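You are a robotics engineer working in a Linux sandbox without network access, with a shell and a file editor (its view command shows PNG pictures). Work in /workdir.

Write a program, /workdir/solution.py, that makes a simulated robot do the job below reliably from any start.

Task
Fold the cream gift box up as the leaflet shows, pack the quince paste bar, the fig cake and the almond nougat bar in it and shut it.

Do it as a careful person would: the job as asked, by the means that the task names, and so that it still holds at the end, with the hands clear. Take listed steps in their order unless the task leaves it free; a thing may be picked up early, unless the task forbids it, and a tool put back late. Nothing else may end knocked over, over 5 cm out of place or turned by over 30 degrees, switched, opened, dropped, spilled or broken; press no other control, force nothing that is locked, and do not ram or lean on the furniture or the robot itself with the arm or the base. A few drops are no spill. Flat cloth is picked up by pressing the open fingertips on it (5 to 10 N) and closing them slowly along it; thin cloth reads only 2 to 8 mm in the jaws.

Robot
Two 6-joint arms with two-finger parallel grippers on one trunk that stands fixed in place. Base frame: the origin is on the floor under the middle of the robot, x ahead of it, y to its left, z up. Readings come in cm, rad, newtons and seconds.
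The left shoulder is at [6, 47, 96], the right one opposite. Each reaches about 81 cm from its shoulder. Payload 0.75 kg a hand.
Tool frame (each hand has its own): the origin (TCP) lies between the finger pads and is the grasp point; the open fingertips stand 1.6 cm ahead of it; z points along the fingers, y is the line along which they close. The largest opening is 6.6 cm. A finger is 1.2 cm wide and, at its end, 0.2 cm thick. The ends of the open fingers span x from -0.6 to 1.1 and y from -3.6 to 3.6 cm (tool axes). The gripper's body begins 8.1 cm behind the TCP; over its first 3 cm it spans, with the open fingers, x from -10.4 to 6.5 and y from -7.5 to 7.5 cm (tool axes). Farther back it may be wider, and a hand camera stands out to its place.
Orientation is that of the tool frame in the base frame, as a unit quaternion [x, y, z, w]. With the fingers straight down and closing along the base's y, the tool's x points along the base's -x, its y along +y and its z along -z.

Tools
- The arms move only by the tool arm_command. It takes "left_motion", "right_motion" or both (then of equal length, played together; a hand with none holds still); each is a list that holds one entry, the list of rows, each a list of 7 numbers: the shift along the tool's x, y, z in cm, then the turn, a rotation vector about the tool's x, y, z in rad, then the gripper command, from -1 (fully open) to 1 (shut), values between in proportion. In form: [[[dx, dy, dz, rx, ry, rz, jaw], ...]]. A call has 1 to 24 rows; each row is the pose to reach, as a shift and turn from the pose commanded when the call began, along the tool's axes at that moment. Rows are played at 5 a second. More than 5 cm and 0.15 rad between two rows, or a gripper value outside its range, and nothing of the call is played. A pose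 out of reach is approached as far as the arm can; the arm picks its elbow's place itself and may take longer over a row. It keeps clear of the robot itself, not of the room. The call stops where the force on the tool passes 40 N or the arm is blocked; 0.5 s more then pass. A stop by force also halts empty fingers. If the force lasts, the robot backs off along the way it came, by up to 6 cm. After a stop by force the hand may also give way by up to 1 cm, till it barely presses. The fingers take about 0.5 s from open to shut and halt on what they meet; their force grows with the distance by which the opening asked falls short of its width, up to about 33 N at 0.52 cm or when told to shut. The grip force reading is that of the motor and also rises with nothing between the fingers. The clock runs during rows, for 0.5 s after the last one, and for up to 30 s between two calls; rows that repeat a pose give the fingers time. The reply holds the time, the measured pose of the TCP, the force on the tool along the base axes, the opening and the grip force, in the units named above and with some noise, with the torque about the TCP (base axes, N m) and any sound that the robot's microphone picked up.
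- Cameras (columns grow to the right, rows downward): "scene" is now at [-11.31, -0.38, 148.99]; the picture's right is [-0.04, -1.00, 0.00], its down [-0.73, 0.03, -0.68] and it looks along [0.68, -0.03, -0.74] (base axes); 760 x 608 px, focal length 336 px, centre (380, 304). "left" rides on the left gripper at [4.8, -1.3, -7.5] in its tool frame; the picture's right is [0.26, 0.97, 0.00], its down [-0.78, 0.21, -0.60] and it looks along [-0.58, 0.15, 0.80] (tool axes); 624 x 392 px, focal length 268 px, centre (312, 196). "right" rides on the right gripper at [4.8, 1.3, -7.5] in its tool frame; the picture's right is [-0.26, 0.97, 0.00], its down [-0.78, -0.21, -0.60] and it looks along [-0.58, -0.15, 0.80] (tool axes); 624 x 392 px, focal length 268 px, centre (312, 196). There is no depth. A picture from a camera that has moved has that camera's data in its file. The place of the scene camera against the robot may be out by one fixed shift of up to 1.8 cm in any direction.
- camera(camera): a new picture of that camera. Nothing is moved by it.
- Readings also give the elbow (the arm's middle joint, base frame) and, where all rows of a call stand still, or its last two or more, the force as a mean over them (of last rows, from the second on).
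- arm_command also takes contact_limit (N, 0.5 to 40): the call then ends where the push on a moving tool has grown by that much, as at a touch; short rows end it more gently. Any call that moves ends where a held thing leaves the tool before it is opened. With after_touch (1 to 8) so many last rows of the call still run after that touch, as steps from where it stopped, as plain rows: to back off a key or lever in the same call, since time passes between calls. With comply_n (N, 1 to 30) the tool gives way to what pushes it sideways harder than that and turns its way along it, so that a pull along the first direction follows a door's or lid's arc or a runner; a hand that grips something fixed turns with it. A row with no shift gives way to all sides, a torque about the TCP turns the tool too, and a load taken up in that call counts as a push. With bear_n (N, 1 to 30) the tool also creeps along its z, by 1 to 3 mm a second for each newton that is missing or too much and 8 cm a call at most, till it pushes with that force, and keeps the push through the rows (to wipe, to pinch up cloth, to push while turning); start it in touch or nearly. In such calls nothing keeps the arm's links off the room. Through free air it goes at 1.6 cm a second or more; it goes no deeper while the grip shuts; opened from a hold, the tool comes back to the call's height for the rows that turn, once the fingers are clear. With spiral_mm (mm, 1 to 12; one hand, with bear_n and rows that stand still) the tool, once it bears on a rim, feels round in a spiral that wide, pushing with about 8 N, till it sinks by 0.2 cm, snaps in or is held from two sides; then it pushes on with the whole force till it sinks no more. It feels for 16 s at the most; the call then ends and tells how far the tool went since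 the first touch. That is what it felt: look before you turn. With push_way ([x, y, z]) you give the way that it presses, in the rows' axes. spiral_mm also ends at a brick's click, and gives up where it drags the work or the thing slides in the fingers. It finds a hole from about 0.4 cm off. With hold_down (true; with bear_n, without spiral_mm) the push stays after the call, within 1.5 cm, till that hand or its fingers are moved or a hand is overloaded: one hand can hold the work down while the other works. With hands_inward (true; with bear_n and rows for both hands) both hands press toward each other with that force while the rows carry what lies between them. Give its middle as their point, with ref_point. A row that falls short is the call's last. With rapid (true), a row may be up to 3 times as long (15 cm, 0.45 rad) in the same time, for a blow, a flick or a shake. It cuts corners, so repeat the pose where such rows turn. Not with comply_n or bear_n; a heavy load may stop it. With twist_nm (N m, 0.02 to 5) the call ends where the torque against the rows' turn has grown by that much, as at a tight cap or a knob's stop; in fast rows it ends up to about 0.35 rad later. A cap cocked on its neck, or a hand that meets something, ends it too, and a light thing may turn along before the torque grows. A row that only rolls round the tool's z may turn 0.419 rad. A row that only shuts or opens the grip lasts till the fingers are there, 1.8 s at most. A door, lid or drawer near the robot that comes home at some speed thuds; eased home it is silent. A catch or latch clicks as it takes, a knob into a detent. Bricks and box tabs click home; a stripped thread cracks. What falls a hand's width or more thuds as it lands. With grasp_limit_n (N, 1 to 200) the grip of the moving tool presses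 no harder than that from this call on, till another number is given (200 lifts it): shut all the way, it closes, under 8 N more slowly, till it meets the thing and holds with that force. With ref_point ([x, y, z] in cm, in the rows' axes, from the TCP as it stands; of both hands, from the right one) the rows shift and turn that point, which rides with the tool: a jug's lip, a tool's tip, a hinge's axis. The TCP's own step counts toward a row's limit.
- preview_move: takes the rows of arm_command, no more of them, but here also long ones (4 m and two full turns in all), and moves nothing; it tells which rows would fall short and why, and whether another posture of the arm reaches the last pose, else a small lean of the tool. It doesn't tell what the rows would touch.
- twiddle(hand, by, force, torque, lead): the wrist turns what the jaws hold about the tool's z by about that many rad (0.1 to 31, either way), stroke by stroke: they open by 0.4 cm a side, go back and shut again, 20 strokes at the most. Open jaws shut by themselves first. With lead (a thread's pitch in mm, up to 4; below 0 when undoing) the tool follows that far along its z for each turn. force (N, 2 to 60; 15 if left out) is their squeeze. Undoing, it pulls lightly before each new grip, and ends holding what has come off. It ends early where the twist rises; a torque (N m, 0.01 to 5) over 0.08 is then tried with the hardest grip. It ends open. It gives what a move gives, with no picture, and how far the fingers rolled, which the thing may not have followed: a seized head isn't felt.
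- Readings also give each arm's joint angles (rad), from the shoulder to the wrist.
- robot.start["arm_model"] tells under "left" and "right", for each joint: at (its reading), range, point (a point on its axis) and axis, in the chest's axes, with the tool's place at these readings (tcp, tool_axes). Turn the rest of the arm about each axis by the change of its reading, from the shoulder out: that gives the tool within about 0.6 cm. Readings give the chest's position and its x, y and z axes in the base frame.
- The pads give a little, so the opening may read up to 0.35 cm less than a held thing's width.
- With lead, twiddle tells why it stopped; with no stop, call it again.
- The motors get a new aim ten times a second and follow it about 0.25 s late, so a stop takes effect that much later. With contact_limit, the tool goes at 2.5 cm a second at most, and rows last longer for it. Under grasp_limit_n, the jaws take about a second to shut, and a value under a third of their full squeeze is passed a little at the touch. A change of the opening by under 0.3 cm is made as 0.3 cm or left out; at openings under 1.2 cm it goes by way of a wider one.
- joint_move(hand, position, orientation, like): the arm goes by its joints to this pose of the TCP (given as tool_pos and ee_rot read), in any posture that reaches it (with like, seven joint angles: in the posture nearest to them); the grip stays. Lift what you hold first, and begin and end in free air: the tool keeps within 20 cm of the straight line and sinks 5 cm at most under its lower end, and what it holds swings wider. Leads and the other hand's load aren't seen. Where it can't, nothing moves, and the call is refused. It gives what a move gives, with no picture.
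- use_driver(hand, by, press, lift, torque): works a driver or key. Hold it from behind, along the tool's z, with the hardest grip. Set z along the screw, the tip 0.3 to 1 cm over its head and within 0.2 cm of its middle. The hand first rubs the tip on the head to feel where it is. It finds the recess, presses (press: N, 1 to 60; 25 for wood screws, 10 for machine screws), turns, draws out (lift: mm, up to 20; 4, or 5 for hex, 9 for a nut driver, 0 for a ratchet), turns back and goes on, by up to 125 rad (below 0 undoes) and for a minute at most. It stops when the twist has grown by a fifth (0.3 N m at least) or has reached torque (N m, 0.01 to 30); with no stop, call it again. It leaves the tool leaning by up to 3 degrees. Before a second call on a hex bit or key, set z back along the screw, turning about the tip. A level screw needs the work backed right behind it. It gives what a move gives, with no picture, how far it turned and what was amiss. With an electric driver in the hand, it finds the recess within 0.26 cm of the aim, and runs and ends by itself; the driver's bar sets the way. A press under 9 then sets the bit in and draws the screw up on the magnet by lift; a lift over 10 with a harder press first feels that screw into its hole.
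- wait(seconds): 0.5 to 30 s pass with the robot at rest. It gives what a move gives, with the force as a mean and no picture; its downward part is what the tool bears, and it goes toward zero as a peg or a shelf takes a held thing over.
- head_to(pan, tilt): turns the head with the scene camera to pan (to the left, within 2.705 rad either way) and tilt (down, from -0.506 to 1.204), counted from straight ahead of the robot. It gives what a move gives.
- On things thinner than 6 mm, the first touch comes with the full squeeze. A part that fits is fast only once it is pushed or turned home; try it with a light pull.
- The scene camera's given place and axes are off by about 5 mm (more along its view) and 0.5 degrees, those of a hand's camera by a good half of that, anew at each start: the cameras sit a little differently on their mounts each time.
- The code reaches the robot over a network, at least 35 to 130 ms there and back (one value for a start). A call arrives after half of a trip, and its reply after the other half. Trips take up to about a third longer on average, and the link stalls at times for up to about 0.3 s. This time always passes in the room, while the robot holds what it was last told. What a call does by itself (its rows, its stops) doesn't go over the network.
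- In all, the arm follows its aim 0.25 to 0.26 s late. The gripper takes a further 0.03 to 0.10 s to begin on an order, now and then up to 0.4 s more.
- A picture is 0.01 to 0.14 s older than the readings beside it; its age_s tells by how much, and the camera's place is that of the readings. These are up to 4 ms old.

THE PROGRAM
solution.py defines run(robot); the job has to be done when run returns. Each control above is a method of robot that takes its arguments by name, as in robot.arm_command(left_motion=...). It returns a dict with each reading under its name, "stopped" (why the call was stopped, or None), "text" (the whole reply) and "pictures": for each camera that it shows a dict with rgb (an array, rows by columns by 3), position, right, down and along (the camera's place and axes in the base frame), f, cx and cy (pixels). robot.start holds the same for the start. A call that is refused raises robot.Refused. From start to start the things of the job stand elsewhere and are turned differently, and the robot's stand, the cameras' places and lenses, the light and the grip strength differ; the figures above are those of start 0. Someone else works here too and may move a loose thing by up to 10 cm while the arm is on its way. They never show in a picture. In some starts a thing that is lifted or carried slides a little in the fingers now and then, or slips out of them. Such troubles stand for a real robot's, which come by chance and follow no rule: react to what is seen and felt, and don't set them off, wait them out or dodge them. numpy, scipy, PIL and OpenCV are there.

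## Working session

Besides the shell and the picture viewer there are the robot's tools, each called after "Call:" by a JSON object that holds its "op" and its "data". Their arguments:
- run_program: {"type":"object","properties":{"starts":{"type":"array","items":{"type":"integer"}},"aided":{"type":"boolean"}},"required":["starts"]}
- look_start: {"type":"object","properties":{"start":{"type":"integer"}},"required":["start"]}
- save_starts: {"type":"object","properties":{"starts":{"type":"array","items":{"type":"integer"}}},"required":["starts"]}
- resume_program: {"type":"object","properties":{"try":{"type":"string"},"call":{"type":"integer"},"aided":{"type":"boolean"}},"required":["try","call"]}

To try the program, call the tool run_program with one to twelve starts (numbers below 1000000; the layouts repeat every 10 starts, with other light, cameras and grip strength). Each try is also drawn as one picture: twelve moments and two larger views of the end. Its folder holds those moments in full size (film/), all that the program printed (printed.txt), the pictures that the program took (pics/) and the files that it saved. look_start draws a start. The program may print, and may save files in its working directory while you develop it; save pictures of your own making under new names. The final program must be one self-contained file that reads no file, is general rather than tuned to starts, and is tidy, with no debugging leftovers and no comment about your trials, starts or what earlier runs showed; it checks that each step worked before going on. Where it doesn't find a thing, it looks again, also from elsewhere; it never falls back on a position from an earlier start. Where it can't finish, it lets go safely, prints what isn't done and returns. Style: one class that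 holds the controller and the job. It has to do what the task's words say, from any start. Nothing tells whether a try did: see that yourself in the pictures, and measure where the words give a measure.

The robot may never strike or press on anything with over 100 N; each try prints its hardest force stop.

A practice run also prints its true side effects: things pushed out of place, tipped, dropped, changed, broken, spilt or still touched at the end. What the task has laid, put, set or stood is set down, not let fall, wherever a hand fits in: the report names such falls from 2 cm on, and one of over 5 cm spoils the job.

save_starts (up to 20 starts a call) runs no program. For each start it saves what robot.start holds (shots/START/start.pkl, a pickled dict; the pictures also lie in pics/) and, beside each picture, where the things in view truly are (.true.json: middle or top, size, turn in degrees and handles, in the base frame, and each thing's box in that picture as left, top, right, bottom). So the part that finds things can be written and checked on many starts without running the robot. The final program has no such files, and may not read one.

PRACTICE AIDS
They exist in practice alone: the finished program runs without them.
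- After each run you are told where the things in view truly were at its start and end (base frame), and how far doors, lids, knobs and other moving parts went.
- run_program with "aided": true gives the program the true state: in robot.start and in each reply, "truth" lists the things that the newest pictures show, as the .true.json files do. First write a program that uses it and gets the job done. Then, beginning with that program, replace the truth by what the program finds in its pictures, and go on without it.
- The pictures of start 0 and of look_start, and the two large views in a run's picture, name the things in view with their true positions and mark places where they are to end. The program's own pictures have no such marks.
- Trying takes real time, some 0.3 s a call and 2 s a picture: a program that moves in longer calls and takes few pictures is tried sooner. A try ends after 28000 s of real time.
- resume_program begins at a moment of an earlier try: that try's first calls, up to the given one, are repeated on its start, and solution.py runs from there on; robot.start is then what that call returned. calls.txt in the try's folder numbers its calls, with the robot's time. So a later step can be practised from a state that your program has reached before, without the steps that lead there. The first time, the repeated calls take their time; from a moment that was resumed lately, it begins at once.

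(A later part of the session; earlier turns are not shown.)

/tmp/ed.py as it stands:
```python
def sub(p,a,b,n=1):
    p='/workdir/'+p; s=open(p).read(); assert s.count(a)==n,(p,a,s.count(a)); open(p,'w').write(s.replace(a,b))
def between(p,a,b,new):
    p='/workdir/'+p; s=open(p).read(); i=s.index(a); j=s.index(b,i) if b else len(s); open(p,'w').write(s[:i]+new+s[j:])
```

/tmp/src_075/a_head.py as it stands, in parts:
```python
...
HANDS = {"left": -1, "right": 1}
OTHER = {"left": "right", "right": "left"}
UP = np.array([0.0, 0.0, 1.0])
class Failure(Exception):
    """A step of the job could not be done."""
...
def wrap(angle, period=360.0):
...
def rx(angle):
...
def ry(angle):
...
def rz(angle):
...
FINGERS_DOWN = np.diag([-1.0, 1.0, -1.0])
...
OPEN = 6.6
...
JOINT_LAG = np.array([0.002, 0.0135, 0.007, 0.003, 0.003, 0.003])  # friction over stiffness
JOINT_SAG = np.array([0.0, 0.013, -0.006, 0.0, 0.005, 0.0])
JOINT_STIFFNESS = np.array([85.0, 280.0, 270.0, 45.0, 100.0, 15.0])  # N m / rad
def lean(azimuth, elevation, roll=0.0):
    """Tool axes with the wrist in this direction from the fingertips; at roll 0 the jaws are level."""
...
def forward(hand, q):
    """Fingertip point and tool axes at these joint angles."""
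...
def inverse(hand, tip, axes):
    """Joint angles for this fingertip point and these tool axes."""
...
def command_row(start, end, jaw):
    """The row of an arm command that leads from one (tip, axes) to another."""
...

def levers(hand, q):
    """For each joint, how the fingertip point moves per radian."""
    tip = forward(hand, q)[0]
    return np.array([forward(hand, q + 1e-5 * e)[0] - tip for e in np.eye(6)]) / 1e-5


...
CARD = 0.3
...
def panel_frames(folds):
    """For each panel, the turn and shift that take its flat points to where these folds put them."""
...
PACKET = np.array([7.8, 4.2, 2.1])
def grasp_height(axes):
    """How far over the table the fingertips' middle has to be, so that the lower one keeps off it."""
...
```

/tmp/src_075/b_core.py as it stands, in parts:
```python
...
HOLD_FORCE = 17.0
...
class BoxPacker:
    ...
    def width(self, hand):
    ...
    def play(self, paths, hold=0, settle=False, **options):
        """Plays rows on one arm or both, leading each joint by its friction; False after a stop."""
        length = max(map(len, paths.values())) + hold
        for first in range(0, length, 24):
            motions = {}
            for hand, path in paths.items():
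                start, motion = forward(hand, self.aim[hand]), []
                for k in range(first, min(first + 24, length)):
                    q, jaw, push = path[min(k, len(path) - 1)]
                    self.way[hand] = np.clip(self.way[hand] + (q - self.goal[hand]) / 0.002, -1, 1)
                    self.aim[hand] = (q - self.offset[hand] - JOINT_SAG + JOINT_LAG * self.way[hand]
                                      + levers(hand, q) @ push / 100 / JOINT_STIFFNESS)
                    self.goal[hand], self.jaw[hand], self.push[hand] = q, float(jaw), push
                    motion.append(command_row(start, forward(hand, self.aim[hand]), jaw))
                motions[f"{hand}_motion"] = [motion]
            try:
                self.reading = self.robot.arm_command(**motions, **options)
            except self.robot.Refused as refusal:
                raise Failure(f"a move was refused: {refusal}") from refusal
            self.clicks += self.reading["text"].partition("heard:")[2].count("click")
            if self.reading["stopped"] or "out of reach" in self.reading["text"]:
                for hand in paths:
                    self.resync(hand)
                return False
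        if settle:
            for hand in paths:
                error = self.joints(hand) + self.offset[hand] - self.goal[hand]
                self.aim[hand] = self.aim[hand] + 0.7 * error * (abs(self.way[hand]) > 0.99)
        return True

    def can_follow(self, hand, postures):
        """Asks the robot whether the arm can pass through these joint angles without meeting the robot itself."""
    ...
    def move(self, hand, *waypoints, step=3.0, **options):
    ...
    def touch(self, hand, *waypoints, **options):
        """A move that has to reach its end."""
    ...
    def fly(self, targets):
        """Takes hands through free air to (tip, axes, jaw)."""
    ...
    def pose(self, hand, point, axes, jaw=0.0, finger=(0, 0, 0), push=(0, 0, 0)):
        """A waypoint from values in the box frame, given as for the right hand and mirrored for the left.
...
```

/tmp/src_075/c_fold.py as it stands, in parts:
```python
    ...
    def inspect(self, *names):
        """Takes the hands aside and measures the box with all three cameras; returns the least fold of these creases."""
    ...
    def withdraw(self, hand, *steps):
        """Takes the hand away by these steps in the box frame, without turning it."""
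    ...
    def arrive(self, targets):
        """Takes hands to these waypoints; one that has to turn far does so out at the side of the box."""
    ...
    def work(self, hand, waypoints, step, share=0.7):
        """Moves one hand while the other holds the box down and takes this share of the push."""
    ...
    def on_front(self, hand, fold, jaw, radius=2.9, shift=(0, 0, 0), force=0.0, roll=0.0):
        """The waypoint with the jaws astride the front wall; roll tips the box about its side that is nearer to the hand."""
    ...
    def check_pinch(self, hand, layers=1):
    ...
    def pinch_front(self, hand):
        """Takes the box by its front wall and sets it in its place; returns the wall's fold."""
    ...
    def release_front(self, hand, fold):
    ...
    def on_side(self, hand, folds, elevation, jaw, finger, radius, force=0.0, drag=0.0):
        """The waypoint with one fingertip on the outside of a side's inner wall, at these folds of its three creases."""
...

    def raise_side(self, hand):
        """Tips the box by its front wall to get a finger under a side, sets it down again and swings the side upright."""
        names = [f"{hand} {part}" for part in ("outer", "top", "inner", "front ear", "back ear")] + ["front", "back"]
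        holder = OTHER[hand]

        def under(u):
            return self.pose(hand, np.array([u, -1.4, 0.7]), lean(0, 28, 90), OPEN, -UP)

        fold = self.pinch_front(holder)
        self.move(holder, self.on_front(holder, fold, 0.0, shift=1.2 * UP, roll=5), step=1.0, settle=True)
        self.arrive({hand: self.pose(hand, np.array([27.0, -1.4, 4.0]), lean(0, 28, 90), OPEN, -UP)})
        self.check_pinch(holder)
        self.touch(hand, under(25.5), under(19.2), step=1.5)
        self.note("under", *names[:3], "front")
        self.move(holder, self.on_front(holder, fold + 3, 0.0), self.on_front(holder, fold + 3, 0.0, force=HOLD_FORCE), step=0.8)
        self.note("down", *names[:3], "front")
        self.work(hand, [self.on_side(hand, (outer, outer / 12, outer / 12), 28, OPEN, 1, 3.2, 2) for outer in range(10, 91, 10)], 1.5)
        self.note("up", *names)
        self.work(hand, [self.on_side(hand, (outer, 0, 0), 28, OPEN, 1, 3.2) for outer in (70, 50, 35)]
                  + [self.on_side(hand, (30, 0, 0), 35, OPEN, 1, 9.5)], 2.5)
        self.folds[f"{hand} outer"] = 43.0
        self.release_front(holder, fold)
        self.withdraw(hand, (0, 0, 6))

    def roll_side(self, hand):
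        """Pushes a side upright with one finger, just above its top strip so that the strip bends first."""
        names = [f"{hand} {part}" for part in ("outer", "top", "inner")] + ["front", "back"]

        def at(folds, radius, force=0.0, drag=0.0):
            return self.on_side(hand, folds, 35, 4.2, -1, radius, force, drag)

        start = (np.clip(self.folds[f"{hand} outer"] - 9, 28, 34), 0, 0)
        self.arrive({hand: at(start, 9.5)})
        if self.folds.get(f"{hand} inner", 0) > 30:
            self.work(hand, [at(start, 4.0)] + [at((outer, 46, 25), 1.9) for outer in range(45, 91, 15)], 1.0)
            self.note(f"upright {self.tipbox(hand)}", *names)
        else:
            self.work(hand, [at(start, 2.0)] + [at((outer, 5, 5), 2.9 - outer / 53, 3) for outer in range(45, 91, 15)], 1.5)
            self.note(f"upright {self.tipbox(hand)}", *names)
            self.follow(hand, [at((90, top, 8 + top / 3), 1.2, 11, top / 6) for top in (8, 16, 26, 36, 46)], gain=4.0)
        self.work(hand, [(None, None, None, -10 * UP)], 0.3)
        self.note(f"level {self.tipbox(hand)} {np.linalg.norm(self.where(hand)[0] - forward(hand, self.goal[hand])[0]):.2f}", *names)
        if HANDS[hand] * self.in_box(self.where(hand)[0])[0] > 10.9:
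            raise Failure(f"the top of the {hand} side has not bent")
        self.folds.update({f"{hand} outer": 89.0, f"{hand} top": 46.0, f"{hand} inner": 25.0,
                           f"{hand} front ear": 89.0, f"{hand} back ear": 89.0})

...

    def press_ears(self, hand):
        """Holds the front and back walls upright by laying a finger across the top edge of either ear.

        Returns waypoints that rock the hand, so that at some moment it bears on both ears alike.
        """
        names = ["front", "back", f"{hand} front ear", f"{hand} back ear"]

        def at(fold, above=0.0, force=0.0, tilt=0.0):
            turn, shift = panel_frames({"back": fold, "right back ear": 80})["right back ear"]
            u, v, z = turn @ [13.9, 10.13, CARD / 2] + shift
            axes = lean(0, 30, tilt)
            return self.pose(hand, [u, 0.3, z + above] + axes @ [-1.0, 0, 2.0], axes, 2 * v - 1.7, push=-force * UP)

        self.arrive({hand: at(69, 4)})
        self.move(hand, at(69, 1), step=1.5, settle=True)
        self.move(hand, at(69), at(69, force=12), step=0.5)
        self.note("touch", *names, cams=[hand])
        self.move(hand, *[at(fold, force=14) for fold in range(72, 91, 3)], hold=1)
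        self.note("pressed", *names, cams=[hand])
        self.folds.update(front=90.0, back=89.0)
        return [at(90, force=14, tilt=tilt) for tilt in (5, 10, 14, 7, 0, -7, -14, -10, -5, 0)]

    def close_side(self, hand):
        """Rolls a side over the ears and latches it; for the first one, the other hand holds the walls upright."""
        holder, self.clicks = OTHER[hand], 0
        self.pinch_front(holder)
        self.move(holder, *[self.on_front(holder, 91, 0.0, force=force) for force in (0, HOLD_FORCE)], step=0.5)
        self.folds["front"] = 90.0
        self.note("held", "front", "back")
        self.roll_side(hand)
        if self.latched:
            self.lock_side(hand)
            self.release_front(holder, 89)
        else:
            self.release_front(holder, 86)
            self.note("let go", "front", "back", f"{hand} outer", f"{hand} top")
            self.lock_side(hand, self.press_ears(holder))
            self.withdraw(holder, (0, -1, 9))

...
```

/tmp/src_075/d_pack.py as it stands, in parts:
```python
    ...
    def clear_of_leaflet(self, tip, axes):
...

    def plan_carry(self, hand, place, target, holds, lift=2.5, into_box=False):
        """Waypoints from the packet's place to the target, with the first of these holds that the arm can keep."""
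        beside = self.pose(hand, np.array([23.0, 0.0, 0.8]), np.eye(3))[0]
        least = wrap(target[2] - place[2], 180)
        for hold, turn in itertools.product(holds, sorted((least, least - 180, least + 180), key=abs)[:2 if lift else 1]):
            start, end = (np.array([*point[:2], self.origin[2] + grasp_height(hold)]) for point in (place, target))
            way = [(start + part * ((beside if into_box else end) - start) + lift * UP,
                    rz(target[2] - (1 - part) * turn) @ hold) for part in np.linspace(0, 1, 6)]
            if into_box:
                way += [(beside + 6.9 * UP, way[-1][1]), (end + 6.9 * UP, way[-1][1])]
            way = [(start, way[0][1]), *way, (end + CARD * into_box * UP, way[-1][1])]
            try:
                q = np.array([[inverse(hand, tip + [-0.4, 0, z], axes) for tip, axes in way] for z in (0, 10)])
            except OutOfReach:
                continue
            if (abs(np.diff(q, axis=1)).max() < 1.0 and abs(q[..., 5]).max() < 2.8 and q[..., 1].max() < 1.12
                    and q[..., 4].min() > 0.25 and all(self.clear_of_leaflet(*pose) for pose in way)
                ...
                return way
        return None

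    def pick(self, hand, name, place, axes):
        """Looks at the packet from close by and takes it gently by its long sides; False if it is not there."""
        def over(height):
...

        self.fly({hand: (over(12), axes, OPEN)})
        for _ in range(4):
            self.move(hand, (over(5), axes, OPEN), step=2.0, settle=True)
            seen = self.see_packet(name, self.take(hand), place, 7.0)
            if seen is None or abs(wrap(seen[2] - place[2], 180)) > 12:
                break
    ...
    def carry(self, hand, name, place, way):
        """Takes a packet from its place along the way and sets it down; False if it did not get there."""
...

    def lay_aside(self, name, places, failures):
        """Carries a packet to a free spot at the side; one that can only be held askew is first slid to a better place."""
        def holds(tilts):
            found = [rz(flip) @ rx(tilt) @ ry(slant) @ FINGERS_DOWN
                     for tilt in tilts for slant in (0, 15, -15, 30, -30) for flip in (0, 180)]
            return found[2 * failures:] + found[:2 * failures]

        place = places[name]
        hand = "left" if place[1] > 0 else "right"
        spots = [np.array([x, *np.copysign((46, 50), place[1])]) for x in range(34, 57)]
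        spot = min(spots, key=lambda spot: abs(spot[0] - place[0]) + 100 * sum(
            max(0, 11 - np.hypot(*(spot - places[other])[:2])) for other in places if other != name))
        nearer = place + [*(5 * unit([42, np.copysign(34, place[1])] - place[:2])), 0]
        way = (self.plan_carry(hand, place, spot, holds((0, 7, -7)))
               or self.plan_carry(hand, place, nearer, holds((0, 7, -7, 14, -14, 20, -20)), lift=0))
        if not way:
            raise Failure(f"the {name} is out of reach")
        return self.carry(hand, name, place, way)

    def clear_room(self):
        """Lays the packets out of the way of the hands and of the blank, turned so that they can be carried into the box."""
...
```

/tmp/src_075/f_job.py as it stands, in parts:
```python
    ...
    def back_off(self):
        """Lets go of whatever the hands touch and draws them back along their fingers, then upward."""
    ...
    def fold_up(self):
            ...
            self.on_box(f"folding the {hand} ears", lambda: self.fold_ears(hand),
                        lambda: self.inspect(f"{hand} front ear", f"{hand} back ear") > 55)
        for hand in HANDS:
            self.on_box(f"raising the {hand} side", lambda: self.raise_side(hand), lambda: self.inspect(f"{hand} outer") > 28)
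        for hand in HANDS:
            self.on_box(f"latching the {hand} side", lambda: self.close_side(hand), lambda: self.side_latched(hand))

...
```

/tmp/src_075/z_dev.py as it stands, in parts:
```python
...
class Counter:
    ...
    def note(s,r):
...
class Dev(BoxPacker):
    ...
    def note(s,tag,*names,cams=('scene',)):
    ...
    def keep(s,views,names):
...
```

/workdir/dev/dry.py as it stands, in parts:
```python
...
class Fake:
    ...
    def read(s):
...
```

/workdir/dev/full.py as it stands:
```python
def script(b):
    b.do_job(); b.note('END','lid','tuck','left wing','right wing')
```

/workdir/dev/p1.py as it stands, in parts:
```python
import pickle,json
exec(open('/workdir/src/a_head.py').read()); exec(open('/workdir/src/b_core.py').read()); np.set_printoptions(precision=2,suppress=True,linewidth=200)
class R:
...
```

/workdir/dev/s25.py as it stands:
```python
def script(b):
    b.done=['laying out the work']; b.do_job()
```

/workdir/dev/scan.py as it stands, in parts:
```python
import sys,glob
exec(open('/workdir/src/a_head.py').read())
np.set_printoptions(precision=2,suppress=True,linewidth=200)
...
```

```bash
cd /workdir && cat > /tmp/e1.py <<'EOF'
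exec(open('/tmp/ed.py').read())
# 1. rows never too long
sub('src/b_core.py','''                    self.aim[hand] = (q - self.offset[hand] - JOINT_SAG + JOINT_LAG * self.way[hand]
                                      + levers(hand, q) @ push / 100 / JOINT_STIFFNESS)
''','''                    self.aim[hand] = within_row(hand, self.aim[hand], q - self.offset[hand] - JOINT_SAG + JOINT_LAG * self.way[hand]
                                                + levers(hand, q) @ push / 100 / JOINT_STIFFNESS)
''')
sub('src/a_head.py','''def levers(hand, q):''','''def within_row(hand, start, end):
    """The joint angles as far from start toward end as one row may go."""
    row = command_row(forward(hand, start), forward(hand, end), 0.0)
    return start + (end - start) / max(1.0, np.linalg.norm(row[:3]) / 4.8, np.linalg.norm(row[3:6]) / 0.143)


def levers(hand, q):''')
# 2. packets
between('src/d_pack.py','    def plan_carry(','    def pick(','''    def can_take(self, hand, way):
        """Whether the arm can come down to the first of these (tip, axes), pass through them all and rise from the last."""
        try:
            q = np.array([[inverse(hand, tip + [dx, 0, z], axes) for tip, axes in way] for dx, z in ((-0.4, 0), (-0.4, 10), (0.6, 10))])
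        except OutOfReach:
            return False
        return (abs(np.diff(q, axis=1)).max() < 1.0 and abs(q[..., 5]).max() < 2.8 and q[..., 1].max() < 1.12
                and q[..., 4].min() > 0.25 and all(self.clear_of_leaflet(*pose) for pose in way)
                and self.can_follow(hand, [q[1, 0], *q[0], q[1, -1]]))

    def plan_carry(self, hand, place, target, holds, into_box=False):
        """Waypoints from the packet's place to the target, with the first of these holds that the arm can keep."""
        beside = self.pose(hand, np.array([23.0, 0.0, 0.8]), np.eye(3))[0]
        least = wrap(target[2] - place[2], 180)
        for hold, turn in itertools.product(holds, (least, least - np.copysign(180, least))):
            start, end = (np.array([*point[:2], self.origin[2] + grasp_height(hold)]) for point in (place, target))
            way = [(start + part * ((beside if into_box else end) - start) + 2.5 * UP,
                    rz(target[2] - (1 - part) * turn) @ hold) for part in np.linspace(0, 1, 6)]
            if into_box:
                way += [(beside + 6.9 * UP, way[-1][1]), (end + 6.9 * UP, way[-1][1])]
            way = [(start, way[0][1]), *way, (end + CARD * into_box * UP, way[-1][1])]
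            if self.can_take(hand, way):
                return way
        return None

    def rake(self, hand, name, place):
        """Draws a packet that no grip can reach some way toward the middle of the hand's room, with both fingertips behind it."""
        wanted = np.degrees(np.arctan2(np.copysign(36, place[1]) - place[1], 42 - place[0]))
        quarter = round((wanted - place[2]) / 90)
        heading = place[2] + 90 * quarter
        forth = rz(heading) @ [1, 0, 0]
        behind = np.array([*place[:2], self.origin[2] + 1.0]) - PACKET[quarter % 2] / 2 * forth
        for elevation, roll in itertools.product((70, 60, 50, 85, 100, 115, 130), (0, 180)):
            axes = lean(heading, elevation, roll)
            first, last = behind - 2.8 * forth, behind + 5.0 * forth
            if self.can_take(hand, [(first, axes), (last, axes)]):
                self.fly({hand: (first + 9.5 * UP, axes, 3.0)})
                self.touch(hand, (first + 2 * UP,), step=2.0, settle=True)
                self.touch(hand, (first,), (last,), (last - 1.5 * forth,), step=0.8)
                self.move(hand, (last - 1.5 * forth + 9.5 * UP,), step=2.0)
                return
        raise Failure(f"the {name} is out of reach")

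''')
sub('src/d_pack.py','''        self.fly({hand: (over(12), axes, OPEN)})
        for _ in range(4):
            self.move(hand, (over(5), axes, OPEN), step=2.0, settle=True)
''','''        self.fly({hand: (over(10.5), axes, OPEN)})
        for _ in range(4):
            self.move(hand, (over(5), axes, OPEN), step=2.0, settle=True)
''')
between('src/d_pack.py','    def lay_aside(','    def clear_room(','''    def lay_aside(self, name, places, failures):
        """Carries a packet to a free spot at the side; after failures it tries other holds."""
        holds = [rz(flip) @ rx(tilt) @ ry(slant) @ FINGERS_DOWN
                 for tilt in (0, 7, -7) for slant in (0, 15, -15, 30, -30) for flip in (0, 180)]
        place = places[name]
        hand = "left" if place[1] > 0 else "right"
        spots = [np.array([x, *np.copysign((46, 50), place[1])]) for x in range(34, 57)]
        spot = min(spots, key=lambda spot: abs(spot[0] - place[0]) + 100 * sum(
            max(0, 11 - np.hypot(*(spot - places[other])[:2])) for other in places if other != name))
        way = self.plan_carry(hand, place, spot, holds[2 * failures:] + holds[:2 * failures])
        try:
            if way and failures % 3 < 2:
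                return self.carry(hand, name, place, way)
            self.rake(hand, name, place)
        except Failure as trouble:
            print(f"laying the {name} aside: {trouble}")
            self.back_off()
        return failures % 3 < 2 and not way

''')
# 3. ears
between('src/c_fold.py','    def press_ears(','    def close_side(','''    def press_ears(self, hand):
        """Holds the front and back walls upright by laying a finger across the top edge of either ear.

        Returns waypoints that rock the hand, so that at some moment it bears on both ears alike.
        """
        names = ["front", "back", f"{hand} front ear", f"{hand} back ear"]

        def at(fold, ear, above=0.0, force=0.0, tilt=0.0):
            frames = [panel_frames({"back": wall, "right back ear": ear})["right back ear"] for wall in (fold, max(fold, 73))]
            back, front = (turn @ [13.9, 10.13, CARD / 2] + shift for turn, shift in frames)
            axes = lean(0, 30, tilt)
            return self.pose(hand, (back + front * [1, -1, 1]) / 2 + above * UP + axes @ [-1.0, 0, 2.0], axes,
                             back[1] + front[1] - 1.4, push=-force * UP)

        start = np.clip(self.folds["back"], 58, 70)
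        self.arrive({hand: at(start, 79, 4)})
        self.move(hand, at(start, 79, 1), step=1.5, settle=True)
        self.move(hand, at(start, 79), at(start, 79, force=10), step=0.5)
        self.note("touch", *names, cams=[hand])
        self.move(hand, at(73, 84, force=12), at(75, 97, force=12), step=0.3)
        self.note("drawn", *names, cams=[hand])
        self.move(hand, *[at(fold, 99, force=14) for fold in range(78, 91, 3)], hold=1)
        self.note("pressed", *names, cams=[hand])
        self.folds.update(front=90.0, back=89.0)
        return [at(90, 99, force=14, tilt=tilt) for tilt in (5, 10, 14, 7, 0, -7, -14, -10, -5, 0)]

''')
between('src/c_fold.py','    def raise_side(','    def roll_side(','''    def hold_ears(self, hand):
        """Reaches across the box, draws the far ears inward by their top edges and holds the box down by them."""
        axes = lean(0, 40) @ rx(17)

        def at(u, above=0.0, force=0.0):
            return self.pose(hand, np.array([-u, 0.0, 4.8 + above]) + axes @ [-1.0, 0, 2.0], axes, 4.6, push=-force * UP)

        self.arrive({hand: at(11.2, 5)})
        self.touch(hand, at(11.2, 1), step=1.5, settle=True)
        self.touch(hand, at(11.2), at(11.2, force=8), at(8.0, force=8), at(8.0, force=HOLD_FORCE), step=0.5)

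    def raise_side(self, hand):
        """Tips the box by its front wall to get a finger under a side, sets it down again and swings the side upright.

        Once the walls are fixed, the ears lie on the side and would jam it, so the other hand draws them in.
        """
        names = [f"{hand} {part}" for part in ("outer", "top", "inner", "front ear", "back ear")] + ["front", "back"]
        holder = OTHER[hand]

        def under(u):
            return self.pose(hand, np.array([u, -1.4, 0.7]), lean(0, 28, 90), OPEN, -UP)

        fold = self.pinch_front(holder)
        self.move(holder, self.on_front(holder, fold, 0.0, shift=1.2 * UP, roll=5), step=1.0, settle=True)
        self.arrive({hand: self.pose(hand, np.array([27.0, -1.4, 4.0]), lean(0, 28, 90), OPEN, -UP)})
        self.check_pinch(holder)
        self.touch(hand, under(25.5), under(19.2), step=1.5)
        self.note("under", *names[:3], "front")
        if self.latched:
            self.release_front(holder, fold)
            self.hold_ears(holder)
        else:
            self.move(holder, self.on_front(holder, fold + 3, 0.0), self.on_front(holder, fold + 3, 0.0, force=HOLD_FORCE), step=0.8)
        self.note("down", *names)
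        self.work(hand, [self.on_side(hand, (outer, outer / 12, outer / 12), 28, np.interp(outer, (10, 40), (OPEN, 3.5)), 1, 3.2, 2)
                         for outer in range(10, 91, 10)], 1.5)
        self.note("up", *names)
        self.work(hand, [self.on_side(hand, (outer, 0, 0), 28, 3.5, 1, 3.2) for outer in (70, 50, 35)]
                  + [self.on_side(hand, (30, 0, 0), 35, 3.5, 1, 9.5)], 2.5)
        self.folds[f"{hand} outer"] = 43.0
        if self.latched:
            self.withdraw(holder, (0, 0, 7))
        else:
            self.release_front(holder, fold)
        self.withdraw(hand, (0, 0, 6))

''')
sub('src/f_job.py','''lambda: self.inspect(f"{hand} outer") > 28)
        for hand in HANDS:
''','''lambda: self.inspect(f"{hand} outer") > 28)
''')
EOF
python3 /tmp/e1.py && python3 dev/mk.py dev/s25.py 058_start8 ready && FAR=62.5 PARKED=2 ONLY='JOINT|d405|rail|cam|platform|body' sh dev/d.sh
```

```text
058_start8 call 86
dry ok, calls 572 time 679
raise_front/prise L.d405|R.rail:1.6
raise_front R.cam|platform:-0.2
pinch_front/touch R.rail|platform:-0.2 JOINT|right:pitch0.26,tw0.05,roll0.51,sh0.48
fold_front/pinch_front R.rail|platform:0.7
fold_front R.rail|platform:-0.0 JOINT|right:pitch0.24,tw0.78,roll1.11,sh0.93
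fold_front/release_front R.rail|platform:0.3 JOINT|right:pitch0.26,tw0.18,roll0.36,sh0.46
raise_back/pinch_front R.rail|platform:0.7 JOINT|right:pitch0.27,tw0.03,roll0.51,sh0.47
recentre/pinch_front R.rail|platform:0.7 JOINT|right:pitch0.27,tw0.03,roll0.51,sh0.47
fold_ears L.d405|left wing:-1.2 L.rail|left wing:0.4 R.d405|right wing:-0.3 R.rail|right wing:0.5 R.cam|right front ear:0.6
raise_side JOINT|right:pitch0.25,tw0.27,roll0.85,sh0.48 L.rail|lid:0.6
close_side/press_ears R.rail|right wing:0.0
close_side/lock_side R.rail|right wing:-0.4 L.d405|tuck:0.4 L.d405|lid:0.4 L.d405|left wing:0.3 R.d405|tuck:0.7 L.d405|R.rail:1.3 R.d405|lid:0.7 R.d405|right wing:0.7
close_side/withdraw R.rail|right wing:0.0
hold_ears/arrive L.rail|tuck:0.5 L.rail|lid:0.5 JOINT|left:pitch0.17,tw0.73,roll1.05,sh0.81
hold_ears/touch L.rail|lid:0.5 L.rail|tuck:0.5 JOINT|left:pitch0.12,tw1.91,roll2.26,sh0.91
raise_side/withdraw L.rail|lid:0.5 L.rail|tuck:0.4 JOINT|left:pitch0.14,tw1.91,roll2.26,sh0.84
arrive JOINT|left:pitch0.17,tw1.97,roll2.51,sh0.59
close_side/release_front L.d405|R.rail:1.3
```

```bash
cd /workdir && cat > /tmp/t.py <<'EOF'
import sys; exec(open('/workdir/src/a_head.py').read())
flip=rz(-90)@np.diag([-1.,1,1])
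for el in (20,25,30,35,40,50,60,70):
    out=[]
    for sw in (0,10,17,25,35,45):
        A=lean(0,el)@rx(sw); r=[]
        for x in (36.5,38.5):
            for u,ab in ((11.2,5),(11.2,0),(8,0),(8,7)):
                p=np.array([-u,0,4.8+ab])+A@[-1,0,2]
                try: q=inverse('left',np.array([x,0,74])+flip@p,flip@A@np.diag([1.,-1,1])); r.append(q)
                except OutOfReach as e: r.append(np.array([0,0,0,9,0,9]))
        r=np.array(r); out.append(f'{r[:,4].min():.2f}/{np.ptp(r[:,3]):.1f}/{abs(r[:,5]).max():.1f}')
    print(el,*out)
EOF
python3 /tmp/t.py; grep -n "^[A-Z_]* *=\|^def " dev/hand.py | cut -c1-260 | head
```

```text
20 0.64/0.2/2.4 0.51/0.2/2.7 0.00/6.5/9.0 0.00/0.0/9.0 0.50/0.2/2.8 0.62/0.2/2.5
25 0.58/0.3/2.3 0.41/0.3/2.7 0.33/0.3/2.9 0.00/0.0/9.0 0.40/0.2/2.7 0.56/0.2/2.4
30 0.54/0.3/2.1 0.33/0.5/2.5 0.22/0.5/2.9 0.00/0.0/9.0 0.32/0.3/2.5 0.51/0.3/2.2
35 0.50/0.3/1.9 0.29/0.6/2.3 0.13/0.9/2.8 0.00/11.9/9.0 0.27/0.5/2.3 0.49/0.3/2.0
40 0.50/0.3/1.7 0.27/0.6/1.9 0.10/1.3/2.4 0.00/11.8/9.0 0.25/0.6/2.0 0.48/0.3/1.8
50 0.57/0.2/1.2 0.34/0.2/1.0 0.20/0.2/0.7 0.16/0.5/0.5 0.31/0.5/1.2 0.51/0.3/1.3
60 0.76/0.1/0.8 0.56/0.1/0.6 0.46/0.1/0.4 0.41/0.2/0.1 0.47/0.3/0.6 0.60/0.3/0.9
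70 0.00/8.8/9.0 0.00/9.0/9.0 0.74/0.0/0.4 0.68/0.1/0.2 0.68/0.2/0.3 0.75/0.2/0.5
4:def boxpts(x,y,z): return np.array(list(itertools.product(x,y,z)),float)
6:def parts(jaw,side=1):
21:def panel_grid(outline):
25:GRID={n:panel_grid(p[3]) for n,p in PANELS.items()}
26:def sdist(eq,pts): return (pts@eq[:,:3].T+eq[:,3]).max(1).min()
27:def clearances(hands,origin,yaw,folds,far=66):
45:def tight(c,limit=0.8): return {k:round(float(v),1) for k,v in sorted(c.items(),key=lambda x:x[1]) if v<(limit if k[1][:2]!='R.' else limit+1)}
46:def draw(hands,origin,yaw,folds,label='',S=7):
```

```bash
cd /workdir && cat > /tmp/e2.py <<'EOF'
exec(open('/tmp/ed.py').read())
between('src/c_fold.py','    def hold_ears(','    def roll_side(','''    def hold_ears(self, hand):
        """Reaches across the box, sweeps the far ears inward and holds the box down by its floor between them."""
        def at(u, z, jaw, force=0.0):
            return self.pose(hand, np.array([-u, 0.6, z]), lean(0, 58) @ rx(14), jaw, push=-force * UP)

        self.arrive({hand: at(14.8, 9, 4.0)})
        self.touch(hand, at(14.8, 3.5, 4.0), at(13, 2.3, 4.0), at(10.5, 1.8, 2.5), at(8.7, 1.3, 1.5), step=0.8, settle=True)
        self.touch(hand, at(8.7, 0.7, 1.5), at(8.7, 0.7, 1.5, HOLD_FORCE), step=0.5)

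    def raise_side(self, hand):
        """Tips the box by its front wall to get a finger under a side, sets it down again and swings the side upright.

        Once the walls are fixed, the ears lie on the side and would jam it, so the other hand sweeps them in.
        """
        names = [f"{hand} {part}" for part in ("outer", "top", "inner", "front ear", "back ear")] + ["front", "back"]
        holder = OTHER[hand]

        def under(u):
            return self.pose(hand, np.array([u, -1.4, 0.7]), lean(0, 28, 90), OPEN, -UP)

        def at(folds, jaw=2.6, radius=3.2, force=0.0):
            return self.on_side(hand, folds, 28, jaw, 1, radius, force)

        fold = self.pinch_front(holder)
        self.move(holder, self.on_front(holder, fold, 0.0, shift=1.2 * UP, roll=5), step=1.0, settle=True)
        self.arrive({hand: self.pose(hand, np.array([27.0, -1.4, 4.0]), lean(0, 28, 90), OPEN, -UP)})
        self.check_pinch(holder)
        self.touch(hand, under(25.5), under(19.2), step=1.5)
        self.note("under", *names[:3], "front")
        self.move(holder, self.on_front(holder, fold + 3, 0.0), self.on_front(holder, fold + 3, 0.0, force=HOLD_FORCE), step=0.8)
        if self.latched:
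            self.move(hand, at((5, 8, 14), 0.0), step=0.8, hold=3)
            self.note("nipped %.2f" % self.width(hand), *names)
            self.check_pinch(hand)
            self.release_front(holder, fold)
            self.hold_ears(holder)
        self.note("down", *names)
        self.work(hand, [at((outer, outer / 12, outer / 12), force=2) for outer in range(10, 91, 10)], 1.5)
        self.note("up", *names)
        self.work(hand, [at((outer, 0, 0)) for outer in (70, 50, 35)] + [at((33, 0, 0), radius=9.5)], 2.5)
        self.folds[f"{hand} outer"] = 43.0
        if self.latched:
            self.withdraw(holder, (1, 0, 7))
        else:
            self.release_front(holder, fold)
        self.withdraw(hand, (0, 0, 6))

''')
EOF
python3 /tmp/e2.py && python3 dev/mk.py dev/s25.py 058_start8 ready && FAR=62.5 PARKED=2 ONLY='JOINT|d405|rail|cam|platform|body|L.f.*R.f' sh dev/d.sh | grep -E "dry|side|ears|arrive|ROW|PRINT"; sed -n 5,20p dev/hand.py | cut -c1-250
```

```text
058_start8 call 86
dry ok, calls 577 time 687
fold_ears L.d405|left wing:-1.2 L.rail|left wing:0.4 R.d405|right wing:-0.3 R.rail|right wing:0.5 R.cam|right front ear:0.6
raise_side JOINT|right:pitch0.25,tw0.27,roll0.85,sh0.48 R.rail|table:-0.1 L.rail|lid:0.1 L.rail|front:0.7
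close_side/press_ears R.rail|right wing:0.0
close_side/lock_side R.rail|right wing:-0.4 L.d405|tuck:0.4 L.d405|lid:0.4 L.d405|left wing:0.3 R.d405|tuck:0.7 L.d405|R.rail:1.3 R.d405|lid:0.7 R.d405|right wing:0.7
close_side/withdraw R.rail|right wing:0.0
raise_side/release_front R.rail|table:-0.1
hold_ears/arrive R.rail|table:-0.1 L.rail|tuck:0.0 L.rail|lid:0.4
hold_ears/touch R.rail|table:-0.1 L.rail|tuck:0.0 L.rail|lid:0.0 L.rail|right wing:0.0 L.rail|front:0.7
raise_side/withdraw L.rail|lid:0.0 L.rail|front:0.7 L.rail|tuck:-0.0
arrive L.rail|tuck:-0.0 L.rail|lid:0.0
close_side/release_front L.d405|R.rail:1.3
@functools.lru_cache(None)
def parts(jaw,side=1):
    out={}
    for s in (-1,1):
        out['f%s'%('+' if s>0 else '-')]=np.concatenate([boxpts((-0.16,0.88),(s*jaw/2,s*(jaw/2+0.2)),(1.6,)),boxpts((-2.0,2.3),(s*jaw/2,s*(jaw/2+2.2)),(-4.6,)),boxpts((-1.8,2.0),(s*jaw/2,s*(jaw/2+2.8)),(-8.1,))])
    out['rail']=boxpts((-2.8,2.5),(-7.5,7.5),(-8.1,-10.5))
    out['cam']=np.concatenate([boxpts((4.0,6.5),(side*0.2,side*2.4),(-7.2,-9)),boxpts((2,),(0,side*1.5),(-9,-10.5))])
    out['d405']=np.concatenate([boxpts((-10.4,-6),(-2.3,2.3),(-9.5,-14)),boxpts((-2.5,),(-2,2),(-9.5,-12))])
    out['body']=boxpts((-2.8,2.5),(-3.5,3.5),(-10.5,-22))
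    res={}
    for n,P in out.items():
        H=ConvexHull(P); E=set()
        for s in H.simplices: E|={tuple(sorted(p)) for p in itertools.combinations(s,2)}
        S=np.concatenate([np.linspace(P[a],P[b],max(2,int(np.linalg.norm(P[a]-P[b])/0.8))) for a,b in E])
        res[n]=(P,np.unique(H.equations.round(6),axis=0),S)
    return res
```

```bash
cd /workdir && cat > /tmp/e3.py <<'EOF'
exec(open('/tmp/ed.py').read())
sub('src/c_fold.py','lean(0, 58) @ rx(14)','lean(0, 60) @ rx(20)')
sub('src/c_fold.py','np.array([-u, 0.6, z])','np.array([-u, 0.9, z])')
sub('src/c_fold.py','return self.on_side(hand, folds, 28, jaw, 1, radius, force)','return self.on_side(hand, folds, 33, jaw, 1, radius, force)')
sub('src/c_fold.py','at((5, 8, 14), 0.0)','at((7, 9, 15), 0.0)')
EOF
python3 /tmp/e3.py && python3 dev/mk.py dev/s25.py 058_start8 ready && FAR=62.5 PARKED=2 ONLY='JOINT|d405|rail|cam|platform|body|L.f.*R.f' sh dev/d.sh | grep -E "dry|raise_side|hold_ears|arrive|ROW|PRINT"; cat > dev/side.py <<'EOF'
def script(b):
    b.done+=['raising the back wall']
    b.fold_up(); b.note('END','right outer')
EOF
python3 dev/mk.py dev/full.py
```

```text
058_start8 call 86
dry ok, calls 577 time 687
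raise_side JOINT|right:pitch0.25,tw0.27,roll0.85,sh0.48 L.rail|front:0.6 L.cam|front:0.8 L.rail|lid:0.8
hold_ears/arrive L.rail|tuck:0.7
hold_ears/touch L.rail|lid:0.7 L.rail|tuck:0.7 L.rail|right wing:0.7 L.rail|front:0.6 L.cam|front:0.8
raise_side/withdraw L.rail|front:0.6 L.cam|front:0.8 L.rail|lid:0.7 L.rail|tuck:0.7
arrive L.rail|tuck:0.7 L.rail|lid:0.7
```

```bash
cd /workdir && cat > /tmp/e4.py <<'EOF'
exec(open('/tmp/ed.py').read())
sub('src/f_job.py','''f"{hand} back ear") > 55)''','''f"{hand} back ear") > 55, slack=1.5)''')
EOF
python3 /tmp/e4.py && python3 dev/mk.py dev/full.py
```

```text
(no output)
```

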